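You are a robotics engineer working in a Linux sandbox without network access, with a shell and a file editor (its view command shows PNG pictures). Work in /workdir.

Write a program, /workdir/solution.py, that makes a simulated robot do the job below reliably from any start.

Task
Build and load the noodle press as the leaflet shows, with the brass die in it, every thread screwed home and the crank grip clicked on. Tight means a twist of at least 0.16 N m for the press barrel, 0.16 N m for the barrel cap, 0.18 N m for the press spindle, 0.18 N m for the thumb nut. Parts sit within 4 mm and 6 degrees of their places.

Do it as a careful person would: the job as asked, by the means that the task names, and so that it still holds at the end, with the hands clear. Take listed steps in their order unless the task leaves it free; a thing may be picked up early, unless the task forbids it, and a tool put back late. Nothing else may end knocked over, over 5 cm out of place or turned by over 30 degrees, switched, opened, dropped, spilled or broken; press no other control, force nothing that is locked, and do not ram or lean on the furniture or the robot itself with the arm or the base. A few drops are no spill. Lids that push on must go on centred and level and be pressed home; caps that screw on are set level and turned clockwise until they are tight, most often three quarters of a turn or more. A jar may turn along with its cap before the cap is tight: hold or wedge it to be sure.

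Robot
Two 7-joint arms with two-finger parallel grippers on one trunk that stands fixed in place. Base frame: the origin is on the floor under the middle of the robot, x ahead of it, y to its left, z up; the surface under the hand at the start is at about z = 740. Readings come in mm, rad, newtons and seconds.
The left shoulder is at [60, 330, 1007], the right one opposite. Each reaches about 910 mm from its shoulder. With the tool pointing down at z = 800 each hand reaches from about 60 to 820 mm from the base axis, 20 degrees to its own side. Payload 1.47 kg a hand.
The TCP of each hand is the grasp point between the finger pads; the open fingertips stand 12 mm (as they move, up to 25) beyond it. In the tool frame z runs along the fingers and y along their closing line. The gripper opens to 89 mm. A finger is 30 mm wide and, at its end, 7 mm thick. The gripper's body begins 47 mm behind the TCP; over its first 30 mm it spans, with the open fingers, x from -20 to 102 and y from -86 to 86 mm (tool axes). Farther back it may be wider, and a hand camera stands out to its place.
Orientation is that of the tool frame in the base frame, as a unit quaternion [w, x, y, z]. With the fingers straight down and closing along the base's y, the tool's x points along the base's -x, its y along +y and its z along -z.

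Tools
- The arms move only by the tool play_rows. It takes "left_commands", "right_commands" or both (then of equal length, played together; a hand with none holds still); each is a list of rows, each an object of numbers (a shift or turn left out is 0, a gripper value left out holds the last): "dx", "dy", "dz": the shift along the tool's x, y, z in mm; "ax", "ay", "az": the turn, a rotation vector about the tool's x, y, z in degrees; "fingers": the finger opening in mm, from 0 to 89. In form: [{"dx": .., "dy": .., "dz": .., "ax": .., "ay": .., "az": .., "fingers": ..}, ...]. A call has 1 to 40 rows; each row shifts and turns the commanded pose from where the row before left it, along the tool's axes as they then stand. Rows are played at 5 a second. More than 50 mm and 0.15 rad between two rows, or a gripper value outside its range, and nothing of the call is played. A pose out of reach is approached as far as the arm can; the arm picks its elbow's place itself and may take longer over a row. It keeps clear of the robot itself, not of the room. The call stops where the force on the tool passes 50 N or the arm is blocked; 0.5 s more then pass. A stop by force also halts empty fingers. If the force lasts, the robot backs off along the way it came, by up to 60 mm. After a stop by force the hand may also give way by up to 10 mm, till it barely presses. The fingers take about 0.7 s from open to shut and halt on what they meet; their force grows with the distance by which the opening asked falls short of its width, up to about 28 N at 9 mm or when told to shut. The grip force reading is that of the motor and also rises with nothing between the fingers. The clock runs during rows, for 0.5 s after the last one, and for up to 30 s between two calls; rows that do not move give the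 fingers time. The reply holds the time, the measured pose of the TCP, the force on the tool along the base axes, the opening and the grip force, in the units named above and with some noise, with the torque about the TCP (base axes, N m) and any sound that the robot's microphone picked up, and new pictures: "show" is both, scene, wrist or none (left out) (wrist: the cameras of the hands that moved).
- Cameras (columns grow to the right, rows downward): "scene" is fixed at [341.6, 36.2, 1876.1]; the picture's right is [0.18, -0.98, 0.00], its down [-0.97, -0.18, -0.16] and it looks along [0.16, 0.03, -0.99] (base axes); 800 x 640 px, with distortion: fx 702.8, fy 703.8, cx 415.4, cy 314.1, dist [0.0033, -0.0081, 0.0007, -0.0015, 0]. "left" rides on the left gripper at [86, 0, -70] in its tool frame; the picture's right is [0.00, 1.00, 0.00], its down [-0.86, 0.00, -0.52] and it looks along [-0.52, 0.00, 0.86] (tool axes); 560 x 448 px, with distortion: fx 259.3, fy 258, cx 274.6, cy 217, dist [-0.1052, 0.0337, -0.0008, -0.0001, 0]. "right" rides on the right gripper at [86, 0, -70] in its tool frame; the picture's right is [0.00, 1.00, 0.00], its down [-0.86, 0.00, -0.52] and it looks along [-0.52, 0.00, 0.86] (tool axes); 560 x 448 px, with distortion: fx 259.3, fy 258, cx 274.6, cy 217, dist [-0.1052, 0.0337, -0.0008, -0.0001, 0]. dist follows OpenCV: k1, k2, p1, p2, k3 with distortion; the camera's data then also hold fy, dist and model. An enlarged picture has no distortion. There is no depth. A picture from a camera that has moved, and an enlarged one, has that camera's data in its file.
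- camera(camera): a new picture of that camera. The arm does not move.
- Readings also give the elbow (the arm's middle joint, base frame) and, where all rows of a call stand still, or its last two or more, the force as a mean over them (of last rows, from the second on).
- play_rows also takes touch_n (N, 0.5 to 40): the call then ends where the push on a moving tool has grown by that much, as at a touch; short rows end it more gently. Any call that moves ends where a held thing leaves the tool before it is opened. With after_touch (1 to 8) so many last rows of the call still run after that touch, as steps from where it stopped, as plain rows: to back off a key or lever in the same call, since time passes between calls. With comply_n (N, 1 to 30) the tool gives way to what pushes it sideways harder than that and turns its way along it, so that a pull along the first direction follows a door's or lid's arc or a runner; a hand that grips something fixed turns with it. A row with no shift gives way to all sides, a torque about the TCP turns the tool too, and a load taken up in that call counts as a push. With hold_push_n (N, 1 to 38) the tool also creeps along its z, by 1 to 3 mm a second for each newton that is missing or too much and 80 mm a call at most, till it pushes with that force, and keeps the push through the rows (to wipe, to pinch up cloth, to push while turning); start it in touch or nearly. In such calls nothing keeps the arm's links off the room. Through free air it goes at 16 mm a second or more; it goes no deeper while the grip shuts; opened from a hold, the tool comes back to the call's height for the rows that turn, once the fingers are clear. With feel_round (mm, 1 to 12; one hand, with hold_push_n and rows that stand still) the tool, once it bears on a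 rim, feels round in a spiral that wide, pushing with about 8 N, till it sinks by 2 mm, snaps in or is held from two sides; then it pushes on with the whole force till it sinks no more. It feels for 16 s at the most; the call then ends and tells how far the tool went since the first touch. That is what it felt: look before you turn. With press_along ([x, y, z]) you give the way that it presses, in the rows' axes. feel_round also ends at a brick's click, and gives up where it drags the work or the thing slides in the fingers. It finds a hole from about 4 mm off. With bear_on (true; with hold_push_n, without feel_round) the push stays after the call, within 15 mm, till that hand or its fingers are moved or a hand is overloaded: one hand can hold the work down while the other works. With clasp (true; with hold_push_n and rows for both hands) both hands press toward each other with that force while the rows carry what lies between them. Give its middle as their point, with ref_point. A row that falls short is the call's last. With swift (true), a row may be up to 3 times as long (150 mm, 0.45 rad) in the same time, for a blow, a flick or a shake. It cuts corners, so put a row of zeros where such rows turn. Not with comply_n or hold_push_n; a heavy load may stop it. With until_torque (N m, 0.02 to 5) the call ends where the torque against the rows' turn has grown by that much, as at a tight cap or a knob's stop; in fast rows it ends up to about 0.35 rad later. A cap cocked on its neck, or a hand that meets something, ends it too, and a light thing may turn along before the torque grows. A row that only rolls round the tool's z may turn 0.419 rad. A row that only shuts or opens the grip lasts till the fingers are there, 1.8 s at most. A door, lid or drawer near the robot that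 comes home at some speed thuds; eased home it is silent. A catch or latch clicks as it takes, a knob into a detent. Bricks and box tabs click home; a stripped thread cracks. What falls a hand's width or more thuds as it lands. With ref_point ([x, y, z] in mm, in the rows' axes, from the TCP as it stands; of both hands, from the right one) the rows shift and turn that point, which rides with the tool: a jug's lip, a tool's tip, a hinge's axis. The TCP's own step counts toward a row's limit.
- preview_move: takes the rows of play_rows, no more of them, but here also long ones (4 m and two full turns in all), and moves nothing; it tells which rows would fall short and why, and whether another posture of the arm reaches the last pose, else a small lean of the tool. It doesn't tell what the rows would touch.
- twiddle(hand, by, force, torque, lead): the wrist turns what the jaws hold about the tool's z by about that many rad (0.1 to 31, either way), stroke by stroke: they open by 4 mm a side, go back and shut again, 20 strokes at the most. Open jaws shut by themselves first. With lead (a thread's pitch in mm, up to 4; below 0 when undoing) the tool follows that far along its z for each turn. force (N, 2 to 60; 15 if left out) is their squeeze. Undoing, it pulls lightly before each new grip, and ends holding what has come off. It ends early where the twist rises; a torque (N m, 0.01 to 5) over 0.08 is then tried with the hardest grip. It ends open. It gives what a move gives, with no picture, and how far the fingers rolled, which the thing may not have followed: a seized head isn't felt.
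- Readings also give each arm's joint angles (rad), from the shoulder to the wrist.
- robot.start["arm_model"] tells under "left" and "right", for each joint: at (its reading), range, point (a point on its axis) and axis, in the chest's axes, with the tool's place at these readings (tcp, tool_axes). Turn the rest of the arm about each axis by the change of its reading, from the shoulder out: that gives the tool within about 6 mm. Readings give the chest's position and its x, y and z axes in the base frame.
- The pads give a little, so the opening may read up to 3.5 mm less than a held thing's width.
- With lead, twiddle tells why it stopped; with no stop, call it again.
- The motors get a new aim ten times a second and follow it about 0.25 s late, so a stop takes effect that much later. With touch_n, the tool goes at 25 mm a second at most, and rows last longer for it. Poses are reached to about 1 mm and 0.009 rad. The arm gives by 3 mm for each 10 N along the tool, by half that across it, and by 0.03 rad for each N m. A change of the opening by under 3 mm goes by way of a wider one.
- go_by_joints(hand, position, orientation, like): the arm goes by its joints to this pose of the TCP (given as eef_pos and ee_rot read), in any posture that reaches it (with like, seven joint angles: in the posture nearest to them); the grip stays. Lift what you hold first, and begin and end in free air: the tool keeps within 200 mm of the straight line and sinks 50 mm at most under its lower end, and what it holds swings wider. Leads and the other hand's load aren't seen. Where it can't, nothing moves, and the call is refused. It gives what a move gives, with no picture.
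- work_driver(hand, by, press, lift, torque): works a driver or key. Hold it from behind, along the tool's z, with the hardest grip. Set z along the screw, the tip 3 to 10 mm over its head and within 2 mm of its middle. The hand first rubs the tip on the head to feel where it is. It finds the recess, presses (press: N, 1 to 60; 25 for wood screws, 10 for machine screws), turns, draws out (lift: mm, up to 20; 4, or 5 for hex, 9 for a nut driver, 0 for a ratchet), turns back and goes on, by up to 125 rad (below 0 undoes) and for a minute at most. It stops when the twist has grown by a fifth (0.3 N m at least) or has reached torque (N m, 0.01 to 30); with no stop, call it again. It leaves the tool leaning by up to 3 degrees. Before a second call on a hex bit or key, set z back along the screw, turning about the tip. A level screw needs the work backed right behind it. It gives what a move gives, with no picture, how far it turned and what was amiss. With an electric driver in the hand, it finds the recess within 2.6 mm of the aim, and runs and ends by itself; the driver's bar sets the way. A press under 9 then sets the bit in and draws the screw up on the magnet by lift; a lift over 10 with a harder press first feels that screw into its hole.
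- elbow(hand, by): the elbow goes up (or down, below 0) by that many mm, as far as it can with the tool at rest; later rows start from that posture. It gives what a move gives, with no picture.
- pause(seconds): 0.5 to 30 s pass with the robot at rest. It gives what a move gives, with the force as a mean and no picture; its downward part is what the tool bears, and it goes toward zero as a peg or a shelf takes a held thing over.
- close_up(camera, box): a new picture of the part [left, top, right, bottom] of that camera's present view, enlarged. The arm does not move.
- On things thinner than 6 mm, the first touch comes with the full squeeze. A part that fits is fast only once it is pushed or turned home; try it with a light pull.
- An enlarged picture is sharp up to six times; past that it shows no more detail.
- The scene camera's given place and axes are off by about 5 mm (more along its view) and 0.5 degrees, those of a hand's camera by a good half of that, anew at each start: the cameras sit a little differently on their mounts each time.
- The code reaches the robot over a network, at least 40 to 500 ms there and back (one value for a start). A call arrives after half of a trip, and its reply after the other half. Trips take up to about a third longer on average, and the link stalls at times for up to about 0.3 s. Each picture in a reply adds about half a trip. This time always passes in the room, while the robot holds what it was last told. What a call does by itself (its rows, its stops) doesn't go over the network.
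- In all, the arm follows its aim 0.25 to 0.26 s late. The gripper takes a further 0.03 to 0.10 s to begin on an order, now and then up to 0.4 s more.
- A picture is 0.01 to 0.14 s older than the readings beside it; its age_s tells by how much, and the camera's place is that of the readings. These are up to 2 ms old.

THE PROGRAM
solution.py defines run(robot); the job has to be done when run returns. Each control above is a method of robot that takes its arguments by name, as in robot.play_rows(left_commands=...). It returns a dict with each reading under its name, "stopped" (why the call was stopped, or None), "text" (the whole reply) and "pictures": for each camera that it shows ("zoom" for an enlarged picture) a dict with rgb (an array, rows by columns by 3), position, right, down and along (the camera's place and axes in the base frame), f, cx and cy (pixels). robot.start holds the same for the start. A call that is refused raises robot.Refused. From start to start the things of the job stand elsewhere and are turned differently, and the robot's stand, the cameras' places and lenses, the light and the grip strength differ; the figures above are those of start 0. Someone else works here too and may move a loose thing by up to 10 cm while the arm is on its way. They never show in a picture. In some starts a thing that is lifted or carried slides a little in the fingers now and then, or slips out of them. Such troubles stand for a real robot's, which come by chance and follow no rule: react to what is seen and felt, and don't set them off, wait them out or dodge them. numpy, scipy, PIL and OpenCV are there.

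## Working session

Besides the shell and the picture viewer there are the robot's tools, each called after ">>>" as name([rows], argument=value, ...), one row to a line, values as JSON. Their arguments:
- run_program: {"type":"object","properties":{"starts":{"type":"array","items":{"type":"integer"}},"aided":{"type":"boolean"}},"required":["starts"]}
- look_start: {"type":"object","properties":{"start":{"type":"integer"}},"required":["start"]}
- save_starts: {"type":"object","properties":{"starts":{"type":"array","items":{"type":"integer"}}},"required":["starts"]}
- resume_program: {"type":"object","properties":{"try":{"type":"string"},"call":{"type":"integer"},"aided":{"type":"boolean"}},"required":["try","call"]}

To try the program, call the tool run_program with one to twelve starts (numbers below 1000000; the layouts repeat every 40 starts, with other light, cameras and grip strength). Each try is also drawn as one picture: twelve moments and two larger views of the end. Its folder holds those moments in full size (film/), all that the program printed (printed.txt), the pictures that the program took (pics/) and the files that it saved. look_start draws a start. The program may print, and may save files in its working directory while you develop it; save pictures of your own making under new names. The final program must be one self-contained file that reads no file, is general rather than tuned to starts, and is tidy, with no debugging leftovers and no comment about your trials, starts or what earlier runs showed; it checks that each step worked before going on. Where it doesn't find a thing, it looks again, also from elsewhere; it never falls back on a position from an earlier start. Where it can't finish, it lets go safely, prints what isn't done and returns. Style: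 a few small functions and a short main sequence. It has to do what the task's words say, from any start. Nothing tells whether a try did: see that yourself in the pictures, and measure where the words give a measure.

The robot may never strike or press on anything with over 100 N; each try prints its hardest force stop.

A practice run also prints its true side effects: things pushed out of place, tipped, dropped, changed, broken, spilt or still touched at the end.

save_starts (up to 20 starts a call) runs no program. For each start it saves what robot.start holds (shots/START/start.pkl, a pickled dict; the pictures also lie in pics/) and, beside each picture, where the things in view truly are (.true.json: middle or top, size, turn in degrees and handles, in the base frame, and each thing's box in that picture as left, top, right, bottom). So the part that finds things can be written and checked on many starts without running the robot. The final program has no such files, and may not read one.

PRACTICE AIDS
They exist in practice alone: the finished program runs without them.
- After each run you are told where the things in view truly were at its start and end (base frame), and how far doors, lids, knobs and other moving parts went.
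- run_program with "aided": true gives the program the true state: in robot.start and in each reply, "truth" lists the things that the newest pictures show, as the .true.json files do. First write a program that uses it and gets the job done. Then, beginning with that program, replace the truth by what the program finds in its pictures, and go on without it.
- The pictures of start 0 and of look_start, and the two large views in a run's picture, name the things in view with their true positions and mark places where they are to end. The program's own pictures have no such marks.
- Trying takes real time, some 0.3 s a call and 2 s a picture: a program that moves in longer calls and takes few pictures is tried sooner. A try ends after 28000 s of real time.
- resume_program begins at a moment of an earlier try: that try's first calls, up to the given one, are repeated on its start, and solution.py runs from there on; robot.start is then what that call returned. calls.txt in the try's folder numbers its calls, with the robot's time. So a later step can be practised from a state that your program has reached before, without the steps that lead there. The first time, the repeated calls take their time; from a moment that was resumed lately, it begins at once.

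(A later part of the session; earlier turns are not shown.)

```bash
cd /workdir; ls runs/016_start3 runs/016_start3/film; for s in 3 9; do echo == $s; sed -e "s/'stops so far[^']*'//" runs/016_start$s/printed.txt | cut -c1-330 | head -230; done
```

```text
runs/016_start3:
calls.txt
film
film.png
log.pkl
pics
printed.txt
solution.py

runs/016_start3/film:
00_0s.png
01_57s.png
02_85s.png
03_127s.png
04_161s.png
05_229s.png
06_299s.png
07_418s.png
08_551s.png
09_849s.png
10_1005s.png
11_1158s.png
== 3
take t86 r120 #36 ['slotted die'] None
 see#14 t109 take slotted die q0.53 at [542.41 296.55 740.  ] yaw0 change [ 4.32 -0.8   0.    0.    0.    0.  ] T[542.0, 298.0, 747.0] yaw37.0 tilt0 z[740.0, 754.0]
  took left [542.41 296.55 795.61   0.     0.     0.  ] 51.5
put t122 r160 #56 [] ('left', array([542.41, 296.55, 795.61,   0.  ,   0.  ,   0.  ]))
 see#15 t129 check_load slotted die q0.49 at [515.4    8.62 881.9 ] yaw90 change [-5.25  0.    4.62  0.   -4.53  0.  ] T[515.0, 13.0, 893.0] yaw127.0 tilt0 z[886.0, 901.0]
insert t129 r171 #61 [] ('left', array([515.15,  14.23, 913.14,  89.96,  -0.11,   0.  ]))
  inserted True [515.    13.65 754.46] aim [515.15  14.13 755.5 ]
 see#16 t143 fit slotted die q0.44 at [515.15  14.13 750.48] yaw-0 change [-0.    0.   -4.52  0.    0.    0.  ] T[515.0, 17.0, 764.0] yaw126.0 tilt6 z[754.0, 775.0]
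take t143 r189 #70 ['coarse die'] None
 see#18 t163 take coarse die q0.56 at [537.98 147.95 740.  ] yaw0 change [-1.3  -1.72  0.    0.    0.    0.  ] T[537.0, 147.0, 747.0] yaw-52.0 tilt0 z[740.0, 754.0]
  took right [537.23 146.65 798.72  60.    15.     0.  ] 52.1
put t174 r227 #87 [] ('right', array([537.23, 146.65, 798.72,  60.  ,  15.  ,   0.  ]))
 see#19 t178 check_load coarse die q0.68 at [ 514.41 -217.15  883.33] yaw75 change [-2.28 -0.    1.22 -0.   -2.89  0.  ] T[515.0, -217.0, 892.0] yaw-32.0 tilt1 z[885.0, 900.0]
insert t178 r234 #90 [] ('right', array([ 514.02, -216.22,  916.21,   74.97,   14.96,    0.  ]))
  inserted True [ 513.66 -215.38  754.54] aim [ 514.34 -215.01  755.5 ]
 see#20 t197 fit coarse die q0.41 at [ 514.34 -215.01  756.3 ] yaw-0 change [ 0.   0.   1.3  0.   0.  -0. ] T[514.0, -216.0, 762.0] yaw-30.0 tilt0 z[755.0, 769.0]
set_aside t197 r262 #103 ['rice dough'] None
take t197 r264 #103 ['rice dough'] None
 see#22 t224 take rice dough q0.51 at [378.99 -95.82 740.  ] yaw0 change [-2.31  1.78  0.    0.    0.    0.  ] T[379.0, -95.0, 769.0] yaw-126.0 tilt0 z[740.0, 798.0]
  took left [378.99 -95.82 840.68 -75.     0.     0.  ] 44.4
put t237 r302 #122 [] ('left', array([378.99, -95.82, 840.68, -75.  ,   0.  ,   0.  ]))
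 see#23 t242 check_load rice dough q0.56 at [519.35 149.59 776.73] yaw-15 change [-0.77 -0.   -2.03 -0.   -5.53  0.  ] T[520.0, 150.0, 804.0] yaw-66.0 tilt0 z[775.0, 833.0]
insert t242 r308 #126 [] ('left', array([519.96, 150.01, 840.73, -15.  ,   0.19,   0.  ]))
   [134 t251] play_rows {'touch_n': 4} [514.6, 151.1, 807.4] [0.3, 0.4, 0.1] 44.4 ["stopped in row 3 (left hand): the force on the tool changed by as much as was asked; the commanded pose now lies on the row's line, as far along as the tool got"]
   [136 t269] play_rows {'hold_push_n': 8, 'feel_round': 4, 'press_along': [-0.09889439191555356, -0.001120616338986441, 0.9950973035169345]} [516.4, 151.3, 805.6] [-0.2, 0.8, 6.0] 44.4 ['the left tool went since the first touch: [1.1, 0.3, -1.4]']
   [138 t271] play_rows {'touch_n': 4} [516.3, 151.6, 805.6] [-0.1, 0.0, -0.2] 44.4 ["stopped in row 3 (left hand): the force on the tool changed by as much as was asked; the commanded pose now lies on the row's line, as far along as the tool got"]
  inserted True [521.84 150.09 742.08] aim [520. 150. 740.]
take t276 r346 #142 ['catch bowl'] None
 see#25 t284 take catch bowl q0.45 at [414.49 244.29 740.  ] yaw0 change [-0.63  0.41  0.    0.    0.    0.  ] T[413.0, 246.0, 763.0] yaw161.0 tilt0 z[740.0, 786.0]
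  took left [414.49 192.56 832.76  -0.     0.    13.  ] 7.2
put t299 r371 #162 [] ('left', array([414.49, 192.56, 832.76,  -0.  ,   0.  ,  13.  ]))
 see#26 t304 check_load catch bowl q0.54 at [ 409.69 -101.03  820.84] yaw0 change [ 0.17  0.    0.32 -0.   -0.79 -0.  ] T[410.0, -101.0, 844.0] yaw70.0 tilt1 z[820.0, 868.0]
   [176 t322] play_rows {'touch_n': 4} [438.7, -102.0, 807.0] [-0.1, -0.3, 0.3] 7.2 ["stopped in row 11 (left hand): the force on the tool changed by as much as was asked; the commanded pose now lies on the row's line, as far along as the tool got"]
push_bowl t326 r407 #179 [] ('left', array([ 428.33, -101.86,  850.69,  -90.18,    0.14,   13.33]))
   [183 t338] play_rows {'touch_n': 2.5} [445.1, -100.8, 806.8] [-0.7, -0.2, -0.2] 0.0 ["stopped in row 34 (left hand): the force on the tool changed by as much as was asked; the commanded pose now lies on the row's line, as far along as the tool got"]
 see#27 t343 fit catch bowl q0.36 at [ 515.07 -100.87  760.76] yaw-0 change [-0.    0.    0.76  0.    0.    0.  ] T[517.0, -100.0, 783.0] yaw69.0 tilt0 z[760.0, 806.0]
take t343 r426 #187 ['fine die'] None
 see#29 t369 take fine die q0.51 at [640.06  -1.85 740.  ] yaw0 change [-1.69  1.71  0.    0.    0.    0.  ] T[640.0, -2.0, 747.0] yaw-60.0 tilt0 z[740.0, 754.0]
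  took right [640.06  -1.85 795.61  30.     0.     0.  ] 52.0
put t383 r469 #208 [] ('right', array([640.06,  -1.85, 795.61,  30.  ,   0.  ,   0.  ]))
 see#30 t388 check_load fine die q0.73 at [ 513.62 -100.29  876.94] yaw30 change [-0.77 -0.    0.55  0.    0.66  0.  ] T[514.0, -100.0, 884.0] yaw-60.0 tilt0 z[877.0, 892.0]
insert t388 r477 #212 [] ('right', array([514.63, -99.88, 904.7 ,  29.97,   0.36,   0.  ]))
  inserted True [514.95 -99.17 847.3 ] aim [ 514.4  -100.01  847.  ]
 see#31 t398 fit fine die q0.51 at [ 514.4  -100.01  844.14] yaw-0 change [ 0.    0.   -0.86  0.    0.   -0.  ] T[515.0, -99.0, 852.0] yaw-60.0 tilt0 z[845.0, 859.0]
take t398 r497 #220 ['press barrel'] None
 see#33 t420 take press barrel q0.56 at [357.8   94.34 740.  ] yaw0 change [-2.96  1.78  0.    0.    0.    0.  ] T[358.0, 94.0, 792.0] yaw-3.0 tilt0 z[740.0, 845.0]
  took right [357.8   94.34 886.46  60.     0.     0.  ] 53.8
put t435 r533 #240 [] ('right', array([357.8 ,  94.34, 886.46,  60.  ,   0.  ,   0.  ]))
 see#34 t440 check_load press barrel q0.52 at [ 510.48 -103.12  902.19] yaw30 change [-4.2   0.   -1.47 -0.   -4.9   0.  ] T[514.0, -101.0, 953.0] yaw-33.0 tilt0 z[900.0, 1006.0]
insert t440 r541 #244 [] ('right', array([ 514.16, -100.15,  998.46,   29.97,    0.02,    0.  ]))
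   [251 t450] play_rows {'touch_n': 4} [510.9, -102.1, 951.3] [1.0, 0.1, -1.8] 53.8 ["stopped in row 10 (right hand): the force on the tool changed by as much as was asked; the commanded pose now lies on the row's line, as far along as the tool got"]
   [253 t453] play_rows {'hold_push_n': 8, 'feel_round': 4, 'press_along': [-0.08812179373165167, -0.003057633391754782, 0.9961050147186077]} [512.2, -101.3, 946.8] [2.4, 0.3, -3.4] 53.1 ['the right tool went since the first touch: [0.0, 0.0, -3.8]', , 'stopped in row 3 (right hand): the force on the tool passed its limit at 50 
   [254 t454] play_rows {} [512.2, -101.3, 946.9] [1.5, 0.4, -2.8] 53.1 []
   [255 t455] play_rows {'touch_n': 4} [512.2, -101.3, 946.9] [0.6, 0.9, -2.8] 53.1 [, "stopped in row 4 (right hand): the force on the tool changed by as much as was asked; the commanded pose now lies on the row's line, as far along as the tool got"]
   [256 t456] play_rows {} [512.3, -101.3, 946.9] [0.5, 0.1, -2.1] 53.1 []
  inserted True [517.07 -99.1  851.33] aim [ 514.4  -100.01  850.  ]
   [257 t457] play_rows {} [512.3, -101.2, 947.0] [0.1, -0.3, 1.0] 62.9 []
screw t457 r563 #257 ['press barrel'] ('right', array([ 512.3 , -101.3 ,  946.9 ,   30.06,    5.5 ,   -0.29]))
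   [258 t494] twiddle {'hand': 'right', 'by': 30, 'lead': 3, 'force': 20, 'torque': 0.25} [514.3, -100.6, 948.9] [0.0, 0.5, -0.4] 66.9 [, 'fingers rolled: 8.919', 'strokes: 5', 'stopped: the twist at the wrist rose to the torque asked for']
   [259 t496] play_rows {} [514.2, -100.2, 991.0] [0.0, 0.0, 0.4] 67.5 []
   [260 t497] play_rows {} [514.2, -100.2, 991.1] [-0.5, 0.2, 0.4] 67.5 []
 see#35 t497 fit press barrel q0.48 at [ 514.4  -100.01  844.77] yaw-0 change [ 0.    0.   -0.23  0.    0.   -0.  ] T[515.0, -100.0, 898.0] yaw150.0 tilt0 z[845.0, 950.0]
take t497 r615 #261 ['rice dough'] None
   [262 t502] play_rows {} [514.2, -100.2, 991.1] [0.0, -0.4, 0.3] 56.1 []
   [263 t507] play_rows {} [519.1, 151.3, 842.6] [-0.4, -0.8, 0.8] 56.1 []
   [264 t508] play_rows {} [519.2, 151.1, 842.8] [0.8, -0.4, -0.8] 56.1 []
   [266 t511] play_rows {} [519.1, 151.2, 842.7] [0.4, -0.2, 0.2] 56.1 []
   [267 t512] play_rows {} [517.6, 152.7, 842.9] [0.3, -0.1, 0.6] 56.1 []
   [268 t513] play_rows {} [517.6, 152.8, 843.0] [-0.5, 0.4, -0.6] 56.1 []
   [269 t514] play_rows {} [518.5, 153.5, 842.9] [0.2, -0.7, -0.2] 56.1 []
   [270 t515] play_rows {} [519.2, 152.6, 842.9] [-1.0, 0.1, -0.2] 56.1 []
 see#37 t515 take rice dough q0.33 at [519.72 152.31 742.08] yaw-15 change [ 0.34 -0.24  0.   -0.    0.   -0.  ] T[518.0, 151.0, 769.0] yaw-66.0 tilt0 z[740.0, 798.0]
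   [272 t517] play_rows {} [519.1, 152.7, 842.9] [-0.2, 0.0, -0.3] 56.1 []
   [273 t519] play_rows {'touch_n': 5} [519.2, 152.5, 809.4] [0.1, -0.6, 0.5] 56.1 []
   [274 t520] play_rows {} [519.5, 152.3, 807.6] [-0.3, -1.5, 0.0] 56.1 []
   [275 t522] play_rows {} [519.5, 151.9, 807.9] [-0.3, -1.0, 0.3] 44.1 []
   [276 t523] play_rows {} [519.6, 152.9, 817.1] [-0.8, 0.1, -0.1] 44.1 []
   [277 t524] play_rows {} [519.7, 152.5, 842.4] [0.3, 0.3, -1.9] 44.1 []
  took right [519.4  152.41 842.97  14.92   0.25  -0.16] 44.1
put t524 r644 #277 [] ('right', array([519.4 , 152.41, 842.97,  14.92,   0.25,  -0.16]))
   [278 t528] play_rows {} [513.6, -101.0, 1032.3] [-0.1, 0.0, -1.1] 44.1 []
   [279 t530] play_rows {} [513.6, -100.9, 1032.4] [-0.1, -0.6, -1.3] 44.1 []
   [280 t530] play_rows {} [514.6, -100.2, 1032.1] [-0.2, -0.3, -1.2] 44.1 []
 see#38 t530 check_load rice dough q0.62 at [ 512.49 -101.49  963.26] yaw30 change [-2.57 -0.    3.02  0.    0.47 -0.  ] T[513.0, -101.0, 994.0] yaw-51.0 tilt0 z[964.0, 1023.0]
insert t530 r653 #281 [] ('right', array([ 514.37, -100.03, 1032.81,   29.97,    0.17,    0.  ]))
   [282 t532] play_rows {} [517.7, -98.0, 1020.7] [-0.4, 0.6, -1.5] 44.1 []
   [283 t533] play_rows {} [517.9, -98.4, 1022.1] [0.6, -0.2, -1.4] 44.1 []
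   [284 t534] play_rows {} [517.0, -99.1, 1021.8] [0.3, 0.2, -1.8] 44.1 []
   [285 t535] play_rows {} [517.0, -97.8, 1021.8] [0.7, 0.0, -1.7] 44.1 []
   [286 t536] play_rows {} [517.0, -97.9, 1021.8] [-0.2, -1.1, -1.4] 44.1 []
   [287 t537] play_rows {} [517.8, -98.8, 1022.6] [-0.3, -0.1, -1.6] 44.1 []
   [288 t538] play_rows {} [516.5, -98.3, 1021.5] [-0.2, 0.1, -1.7] 44.1 []
   [289 t547] play_rows {'touch_n': 4} [516.3, -98.5, 981.0] [0.1, -0.1, -0.6] 44.1 []
   [290 t548] play_rows {'touch_n': 4} [516.3, -98.5, 978.2] [0.6, 0.0, -2.6] 44.1 []
  inserted True [ 513.33 -100.3   909.4 ] aim [ 514.4  -100.01  912.  ]
   [291 t549] play_rows {} [516.4, -98.5, 978.4] [0.1, 0.0, -0.7] 54.2 []
   [292 t550] play_rows {} [516.1, -98.4, 988.7] [0.4, -0.3, 0.2] 54.2 []
   [293 t552] play_rows {} [513.3, -100.3, 1031.3] [-0.4, -0.6, 0.9] 54.2 []
   [294 t553] play_rows {} [513.3, -100.0, 1031.2] [0.2, -0.3, -0.1] 54.2 []
 see#39 t553 fit rice dough q0.22 at [ 514.4  -100.01  858.71] yaw-0 change [ 0.    0.   -0.29  0.    0.   -0.  ] T[514.0, -100.0, 888.0] yaw-52.0 tilt0 z[859.0, 917.0]
take t553 r679 #295 ['press piston'] None
   [296 t557] play_rows {} [513.3, -100.1, 1031.2] [-0.3, -0.9, 0.0] 28.6 []
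   [297 t560] play_rows {} [316.5, -358.7, 817.5] [-0.3, -0.1, -0.8] 28.6 []
   [298 t560] play_rows {} [317.0, -358.6, 817.8] [0.1, 0.0, -0.1] 28.6 []
   [300 t563] play_rows {} [317.0, -358.5, 817.8] [0.0, -0.2, 0.3] 28.6 []
   [301 t564] play_rows {} [324.3, -362.8, 817.9] [0.0, 0.4, 0.1] 28.6 []
   [302 t565] play_rows {} [324.1, -362.8, 817.8] [0.1, -0.2, -1.1] 28.6 []
   [303 t566] play_rows {} [325.5, -363.1, 818.7] [0.4, -0.1, -0.1] 28.6 []
 see#41 t566 take press piston q0.67 at [ 323.23 -363.31  740.  ] yaw0 change [ 0.08 -0.62  0.    0.    0.    0.  ] T[324.0, -363.0, 755.0] yaw97.0 tilt0 z[740.0, 771.0]
   [305 t567] play_rows {} [324.7, -363.7, 818.8] [-0.3, 0.8, 0.6] 28.6 []
   [306 t568] play_rows {} [325.5, -363.1, 817.7] [-0.5, -0.6, 0.5] 28.6 []
   [307 t571] play_rows {'touch_n': 5} [325.1, -362.8, 789.1] [0.1, -0.2, 0.7] 28.6 []
   [308 t572] play_rows {} [324.4, -363.5, 786.7] [0.6, 0.2, 0.0] 28.6 []
   [309 t573] play_rows {} [326.2, -363.5, 787.4] [-0.3, 1.4, -0.9] 28.6 []
   [310 t574] play_rows {} [325.2, -363.5, 787.3] [0.1, -0.6, -0.6] 28.6 []
   [311 t575] play_rows {} [325.2, -363.5, 787.5] [0.1, 0.4, -0.1] 16.0 []
   [312 t576] play_rows {} [325.8, -362.7, 797.7] [0.8, -0.5, -0.7] 16.0 []
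   [313 t577] play_rows {} [325.3, -363.2, 818.6] [0.5, 0.6, -0.3] 16.0 []
  took right [ 325.43 -363.31  818.31    0.    -15.      0.  ] 16.0
put t577 r697 #313 [] ('right', array([ 325.43, -363.31,  818.31,    0.  ,  -15.  ,    0.  ]))
   [314 t581] play_rows {} [515.2, -100.1, 1014.3] [-1.2, -0.3, 0.0] 16.0 []
   [315 t582] play_rows {} [515.0, -100.3, 1014.4] [0.1, 0.8, 0.2] 16.0 []
   [316 t583] play_rows {} [516.3, -98.4, 1015.0] [-0.3, -0.1, 0.6] 16.0 []
 see#42 t583 check_load press piston q0.63 at [514.09 -99.35 967.33] yaw30 change [-0.49  0.    0.3  -0.    0.15 -0.  ] T[516.0, -99.0, 983.0] yaw128.0 tilt0 z[968.0, 999.0]
insert t583 r706 #317 [] ('right', array([ 516.11,  -99.03, 1014.5 ,   29.97,  -15.06,    0.  ]))
   [318 t584] play_rows {} [516.3, -99.0, 1000.4] [0.9, 0.6, 0.2] 16.0 []
   [319 t587] play_rows {'touch_n': 4} [516.1, -98.7, 995.5] [0.3, 0.4, -0.2] 16.0 [, "stopped in row 9 (right hand): the force on the tool changed by as much as was asked; the commanded pose now lies on the row's line, as far along as the tool got"]
   [320 t588] play_rows {} [516.2, -98.4, 995.6] [-0.4, -2.4, 1.3] 16.0 []
   [321 t592] play_rows {'hold_push_n': 8, 'feel_round': 4, 'press_along': [0.26020201454336656, 0.002370874852820684, 0.9655512884254291]} [516.2, -99.8, 964.4] [0.0, -0.9, 0.8] 16.0 ['the right tool went since the first touch: [-0.1, -1.2, -31.1]', , 'stopped in row 3 (right hand): it sank and bears again, or is held from two 
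   [322 t593] play_rows {} [516.2, -99.8, 964.4] [0.2, 0.4, 0.8] 16.0 []
   [323 t597] play_rows {'touch_n': 4} [516.8, -100.1, 978.8] [-1.6, -0.9, 0.2] 16.0 []
  inserted True [ 515.01 -100.34  931.29] aim [ 514.4  -100.01  934.  ]
   [324 t598] play_rows {} [516.9, -99.7, 979.1] [0.5, -0.4, 1.1] 25.4 []
   [325 t599] play_rows {} [517.4, -99.2, 988.7] [-0.5, -0.7, -0.2] 25.4 []
   [326 t600] play_rows {} [517.1, -98.7, 1013.5] [-0.5, 0.8, 0.4] 25.4 []
   [327 t601] play_rows {} [517.1, -98.7, 1013.3] [0.3, -0.6, -0.3] 25.4 []
 see#43 t601 fit press piston q0.20 at [ 514.4  -100.01  921.14] yaw-0 change [ 0.    0.    4.14  0.    0.   -0.  ] T[515.0, -101.0, 932.0] yaw130.0 tilt0 z[917.0, 948.0]
take t601 r732 #328 ['barrel cap'] None
   [329 t605] play_rows {} [517.0, -98.7, 1013.3] [-0.3, 0.4, -0.1] 73.3 []
   [330 t610] play_rows {} [670.1, -501.0, 806.2] [0.5, -0.1, -0.4] 73.6 []
   [331 t610] play_rows {} [670.0, -500.9, 806.2] [-0.2, -0.5, -0.6] 73.2 []
   [333 t613] play_rows {} [670.0, -500.9, 806.1] [0.2, -0.8, -0.5] 73.2 []
   [334 t614] play_rows {} [679.0, -506.5, 805.3] [0.0, 0.2, 0.5] 73.2 []
   [335 t615] play_rows {} [678.9, -506.6, 805.5] [-0.8, -0.1, -1.0] 73.2 []
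   [336 t616] play_rows {} [678.8, -506.6, 807.6] [-0.1, -0.2, -0.6] 73.4 []
 see#45 t616 take barrel cap q0.68 at [ 677.6  -506.96  740.  ] yaw0 change [-0.72  0.08  0.    0.    0.    0.  ] T[678.0, -507.0, 754.0] yaw107.0 tilt0 z[740.0, 768.0]
   [338 t618] play_rows {} [678.7, -506.6, 807.5] [-0.2, 0.4, 0.6] 73.4 []
   [339 t618] play_rows {} [678.2, -507.3, 808.7] [-0.5, -0.1, 0.4] 73.4 []
   [340 t622] play_rows {'touch_n': 5} [677.3, -506.8, 767.6] [0.0, -0.9, 0.2] 73.4 []
   [341 t622] play_rows {} [677.5, -506.7, 765.6] [-0.6, -0.7, 0.4] 73.4 []
   [342 t624] play_rows {} [677.6, -506.7, 764.6] [0.4, -0.4, 0.7] 73.4 []
   [343 t625] play_rows {} [677.6, -506.7, 765.9] [-0.7, 0.6, 2.8] 62.0 []
   [344 t626] play_rows {} [677.3, -506.7, 775.2] [0.4, 0.0, -0.3] 62.0 []
   [345 t628] play_rows {} [676.6, -506.7, 808.0] [0.2, -0.5, -0.4] 62.0 []
  took right [ 677.6  -506.96  807.92  -15.      0.      0.  ] 62.0
put t628 r761 #345 [] ('right', array([ 677.6 , -506.96,  807.92,  -15.  ,    0.  ,    0.  ]))
   [346 t632] play_rows {} [515.4, -100.5, 1014.7] [0.0, 0.1, -1.1] 62.0 []
   [347 t633] play_rows {} [515.4, -100.5, 1014.9] [0.8, 0.0, -0.3] 62.0 []
   [348 t634] play_rows {} [514.2, -100.1, 1012.9] [0.0, 0.4, -1.0] 62.0 []
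 see#46 t634 check_load barrel cap q0.65 at [ 514.43 -100.1   986.74] yaw30 change [ 0.21 -0.    0.26  0.   -0.07  0.  ] T[515.0, -100.0, 1001.0] yaw152.0 tilt0 z[987.0, 1015.0]
insert t634 r771 #349 [] ('right', array([ 514.34, -100.04, 1012.97,   29.97,    0.21,    0.  ]))
   [350 t636] play_rows {} [514.5, -100.5, 979.3] [0.4, -0.4, -0.5] 62.0 []
   [351 t637] play_rows {} [514.6, -99.6, 978.7] [0.9, -0.6, -1.2] 62.0 []
   [352 t638] play_rows {} [513.8, -100.5, 979.5] [0.7, 0.8, -1.2] 62.0 []
   [353 t639] play_rows {} [514.6, -100.2, 978.5] [0.2, -0.1, -0.3] 62.0 []
   [354 t642] play_rows {'touch_n': 4} [514.7, -100.5, 969.4] [-1.4, -0.4, 0.0] 62.0 [, "stopped in row 10 (right hand): the force on the tool changed by as much as was asked; the commanded pose now lies on the row's line, as far along as the tool got"]
   [355 t642] play_rows {} [514.7, -100.5, 969.4] [0.0, -0.7, -1.1] 62.0 []
  inserted True [ 514.76 -100.44  943.5 ] aim [ 514.4  -100.01  943.  ]
   [356 t644] play_rows {} [514.8, -100.4, 969.5] [0.6, 0.5, 0.5] 71.4 []
screw t644 r783 #356 ['barrel cap'] ('right', array([ 514.7 , -100.5 ,  969.4 ,   29.91,    0.25,    0.05]))
   [357 t691] twiddle {'hand': 'right', 'by': 30, 'lead': 3, 'force': 20, 'torque': 0.25} [514.8, -100.2, 965.4] [0.1, -0.3, 0.3] 76.7 [, 'fingers rolled: 12.06', 'strokes: 6', 'stopped: the twist at the wrist rose to the torque asked for']
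   [358 t693] play_rows {} [514.5, -100.8, 1006.0] [-0.3, -0.4, 0.5] 76.7 []
   [359 t694] play_rows {} [514.4, -100.7, 1005.9] [-0.1, -0.6, 0.0] 76.7 []
 see#47 t694 fit barrel cap q0.65 at [ 514.4  -100.01  938.35] yaw-0 change [ 0.    0.    0.35  0.    0.   -0.  ] T[515.0, -100.0, 952.0] yaw159.0 tilt0 z[938.0, 966.0]
take t694 r847 #360 ['press spindle'] None
   [361 t698] play_rows {} [514.4, -100.7, 1005.9] [-0.2, -0.6, 0.1] 37.6 []
   [362 t703] play_rows {} [661.3, -165.6, 896.6] [-0.2, 0.3, 0.1] 37.6 []
   [363 t704] play_rows {} [661.3, -165.8, 896.8] [-0.2, -0.7, 0.7] 37.6 []
   [365 t706] play_rows {} [661.3, -165.8, 896.7] [0.3, 0.1, -0.1] 37.6 []
   [366 t708] play_rows {} [665.1, -172.0, 897.0] [-0.4, 0.2, 0.2] 37.6 []
   [367 t708] play_rows {} [665.0, -172.1, 897.0] [0.0, 0.0, 0.1] 37.6 []
   [368 t710] play_rows {} [665.7, -172.8, 896.8] [-0.3, -1.2, -0.1] 37.6 []
 see#49 t710 take press spindle q0.47 at [ 665.41 -171.96  746.  ] yaw68 change [-0.61  0.32  0.    0.    0.    0.  ] T[667.0, -172.0, 799.0] yaw-111.0 tilt0 z[746.0, 853.0]
   [370 t711] play_rows {} [665.2, -172.2, 896.7] [-0.1, 1.0, 0.0] 37.6 []
   [371 t715] play_rows {'touch_n': 5} [666.0, -173.2, 835.4] [-0.3, -0.2, -0.1] 37.6 []
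   [372 t716] play_rows {} [665.9, -173.3, 833.4] [-0.5, 0.3, 0.2] 37.6 []
   [373 t717] play_rows {} [665.3, -172.0, 834.7] [-0.8, 0.3, 0.1] 37.6 []
   [374 t718] play_rows {} [665.8, -171.7, 834.2] [-0.5, 0.7, 0.2] 26.2 []
   [375 t719] play_rows {} [665.4, -172.0, 843.7] [0.1, -0.4, -1.5] 26.2 []
   [376 t721] play_rows {} [664.5, -171.7, 897.4] [0.0, -0.2, -1.0] 26.2 []
  took right [ 665.41 -171.96  897.15    8.      0.      0.  ] 26.2
put t721 r876 #376 [] ('right', array([ 665.41, -171.96,  897.15,    8.  ,    0.  ,    0.  ]))
   [377 t724] play_rows {} [514.4, -99.5, 1113.4] [-0.1, -0.7, -2.1] 26.2 []
   [378 t725] play_rows {} [514.5, -99.5, 1113.3] [-0.3, -0.5, -1.3] 26.2 []
 see#50 t725 check_load press spindle q0.48 at [ 513.63 -100.51 1022.75] yaw30 change [-0.92  0.    2.35 -0.   -0.36  0.  ] T[517.0, -98.0, 1079.0] yaw-89.0 tilt0 z[1025.0, 1132.0]
insert t725 r880 #379 [] ('right', array([ 514.77,  -99.8 , 1113.18,   29.97,    0.11,    0.  ]))
   [380 t727] play_rows {} [513.7, -99.2, 1058.8] [-0.5, -0.4, -1.7] 26.2 []
   [381 t728] play_rows {} [515.2, -99.3, 1059.5] [0.0, 0.1, -1.0] 26.2 []
   [382 t729] play_rows {} [515.1, -99.5, 1059.9] [-0.1, -1.0, -1.1] 26.2 []
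   [383 t730] play_rows {} [515.3, -99.5, 1059.5] [0.2, 0.4, -1.3] 26.2 []
   [384 t731] play_rows {} [514.6, -99.7, 1059.2] [-0.1, -0.6, -0.8] 26.2 []
   [385 t732] play_rows {} [514.7, -99.9, 1060.1] [0.1, 0.6, -1.8] 26.2 []
   [386 t733] play_rows {} [514.7, -99.8, 1059.6] [0.3, -0.3, -1.5] 26.2 []
   [387 t735] play_rows {'touch_n': 4} [514.3, -100.1, 1053.4] [0.3, 0.4, -1.0] 26.2 [, "stopped in row 9 (right hand): the force on the tool changed by as much as was asked; the commanded pose now lies on the row's line, as far along as the tool got"]
   [388 t736] play_rows {} [514.9, -99.9, 1053.6] [-1.6, -0.2, -0.6] 26.2 []
   [389 t740] play_rows {'hold_push_n': 8, 'feel_round': 4, 'press_along': [-0.005794574534664472, -0.0015536178100187352, 0.9999820044269109]} [513.5, -101.2, 1047.9] [-1.5, -0.1, 0.6] 26.2 ['the right tool went since the first touch: [-1.5, -1.3, -4.8]', , 'stopped in row 3 (right hand): it sank and bears again, or is held fro
   [390 t741] play_rows {} [513.5, -101.2, 1047.9] [-1.2, 0.7, 0.8] 26.2 []
   [391 t742] play_rows {'touch_n': 4} [513.4, -101.2, 1047.9] [-0.6, 0.3, -3.0] 26.2 []
  inserted True [ 511.51 -101.92  957.36] aim [ 514.4  -100.01  960.  ]
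   [392 t744] play_rows {} [513.7, -101.5, 1048.9] [0.3, 0.5, -0.1] 35.9 []
screw t744 r897 #392 ['press spindle'] ('right', array([ 513.5 , -101.2 , 1049.04,   29.8 ,   -0.3 ,    0.2 ]))
   [393 t806] twiddle {'hand': 'right', 'by': 30, 'lead': 4, 'force': 20, 'torque': 0.27} [515.1, -100.5, 1037.4] [0.0, -0.5, -1.3] 39.2 [, 'fingers rolled: 19.199', 'strokes: 7']
   [394 t828] twiddle {'hand': 'right', 'by': 30, 'lead': 4, 'force': 20, 'torque': 0.27} [515.0, -100.5, 1037.5] [-0.3, 0.1, 0.2] 39.6 [, 'fingers rolled: 0.541', 'strokes: 2', 'stopped: the twist at the wrist rose to the torque asked for']
   [395 t830] play_rows {} [515.7, -100.6, 1098.7] [-0.8, -0.2, -0.2] 39.6 []
   [396 t830] play_rows {} [515.7, -100.6, 1098.7] [-0.4, 0.6, 0.6] 39.6 []
 see#51 t830 fit press spindle q0.43 at [ 514.4  -100.01  946.96] yaw-0 change [ 0.    0.   -1.04  0.    0.   -0.  ] T[515.0, -100.0, 1001.0] yaw-132.0 tilt0 z[948.0, 1055.0]
take t830 r998 #397 ['press crank'] None
   [398 t832] play_rows {} [515.7, -100.6, 1098.7] [0.4, 0.0, 0.1] 33.7 []
   [399 t836] play_rows {} [769.9, -330.3, 822.5] [-1.1, 0.3, -0.5] 33.7 []
   [400 t837] play_rows {} [770.6, -328.8, 824.0] [-0.4, -0.4, 1.2] 33.7 []
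   [402 t838] play_rows {} [770.6, -328.8, 824.0] [-0.2, 0.3, -0.4] 33.7 []
   [403 t840] play_rows {} [777.8, -333.0, 826.2] [-0.8, -0.5, 0.0] 33.7 []
   [404 t840] play_rows {} [777.8, -332.8, 826.1] [0.6, 0.4, -0.3] 33.7 []
 see#53 t840 take press crank q0.58 at [ 778.91 -334.06  740.  ] yaw-50 change [-0.28 -0.53  0.    0.    0.   -0.14] T[801.0, -360.0, 759.0] yaw-50.0 tilt0 z[740.0, 779.0]
   [406 t842] play_rows {} [777.0, -333.3, 826.2] [0.3, -0.5, 0.2] 33.7 []
   [407 t843] play_rows {} [777.7, -332.5, 826.0] [0.5, 0.7, 0.5] 33.7 []
   [408 t846] play_rows {'touch_n': 5} [777.2, -332.4, 772.8] [-0.2, 0.2, -0.2] 33.7 []
   [409 t848] play_rows {} [777.2, -332.3, 771.1] [0.4, -0.4, -0.2] 33.7 []
   [410 t848] play_rows {} [777.2, -332.3, 771.1] [0.0, -0.1, -1.0] 21.8 []
   [411 t850] play_rows {} [777.4, -332.8, 780.8] [0.3, -0.5, -0.6] 21.8 []
== 9
take t91 r120 #36 ['slotted die'] None
 see#14 t108 take slotted die q0.52 at [286.88 151.43 740.  ] yaw0 change [1.86 4.32 0.   0.   0.   0.  ] T[286.0, 152.0, 747.0] yaw107.0 tilt0 z[740.0, 754.0]
  took right [286.88 151.43 795.61  60.    -0.     0.  ] 51.9
put t125 r158 #56 [] ('right', array([286.88, 151.43, 795.61,  60.  ,  -0.  ,   0.  ]))
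 see#15 t130 check_load slotted die q0.51 at [514.17 110.76 881.94] yaw90 change [-3.62 -0.    3.88  0.   -3.97 -0.  ] T[514.0, 114.0, 893.0] yaw137.0 tilt0 z[885.0, 900.0]
insert t130 r167 #60 [] ('right', array([514.97, 114.8 , 913.19,  89.91,  -0.33,   0.  ]))
  inserted True [514.65 114.53 754.25] aim [514.97 114.6  755.5 ]
 see#16 t151 fit slotted die q0.40 at [514.97 114.6  751.05] yaw-0 change [ 0.    0.   -3.95  0.    0.    0.  ] T[515.0, 117.0, 765.0] yaw138.0 tilt6 z[754.0, 775.0]
take t151 r192 #73 ['coarse die'] None
 see#18 t173 take coarse die q0.45 at [678.77 359.21 740.  ] yaw0 change [-6.66  1.73  0.    0.    0.    0.  ] T[679.0, 360.0, 747.0] yaw119.0 tilt0 z[740.0, 754.0]
  took left [677.27 359.21 798.72  -0.    15.     0.  ] 51.3
put t188 r232 #93 [] ('left', array([677.27, 359.21, 798.72,  -0.  ,  15.  ,   0.  ]))
Looking again: the left arm fell short.
recover t192 r237 #94 [] None
put t192 r237 #94 [] ('left', array([ 513.2 , -117.09,  916.21,   74.83,   14.93,    0.  ]))
Traceback (most recent call last):
  File "solution.py", line 1164, in persist
    return action(*arguments)
  File "solution.py", line 1140, in fit
    put(bench, arm)
    ~~~^^^^^^^^^^^^
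  File "solution.py", line 1242, in g
    r = f(*a, **k)
  File "solution.py", line 1034, in put
    bench.travel(arm, place.hover)
    ~~~~~~~~~~~~^^^^^^^^^^^^^^^^^^
  File "solution.py", line 729, in travel
    arm.move(*way)
    ~~~~~~~~^^^^^^
  File "solution.py", line 536, in move
    raise Trouble(f"the {self.side} arm fell short")
<run_path>.Trouble: the left arm fell short

During handling of the above exception, another exception occurred:

Traceback (most recent call last):
  File "solution.py", line 1252, in run
    try: job(bench)
         ~~~^^^^^^^
  File "solution.py", line 1181, in job
    persist(bench, fit, bench, name)
    ~~~~~~~^^^^^^^^^^^^^^^^^^^^^^^^^
  File "solution.py", line 1167, in persist
    recover(bench)
    ~~~~~~~^^^^^^^
  File "solution.py", line 1242, in g
    r = f(*a, **k)
  File "solution.py", line 1157, in recover
    put(bench, arm, spot)
    ~~~^^^^^^^^^^^^^^^^^^
  File "solution.py", line 1242, in g
    r = f(*a, **k)
  File "solution.py", line 1034, in put
    bench.travel(arm, place.hover)
    ~~~~~~~~~~~~^^^^^^^^^^^^^^^^^^
  File "solution.py", line 729, in travel
    arm.move(*way)
    ~~~~~~~~^^^^^^
  File "solution.py", line 536, in move
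    raise Trouble(f"the {self.side} arm fell short")
<run_path>.Trouble: the left arm fell short
left [513.97  -0.48 760.  ] -0.165058068724244
right [514.79  -0.4  760.  ] -0.0868320397864374
```

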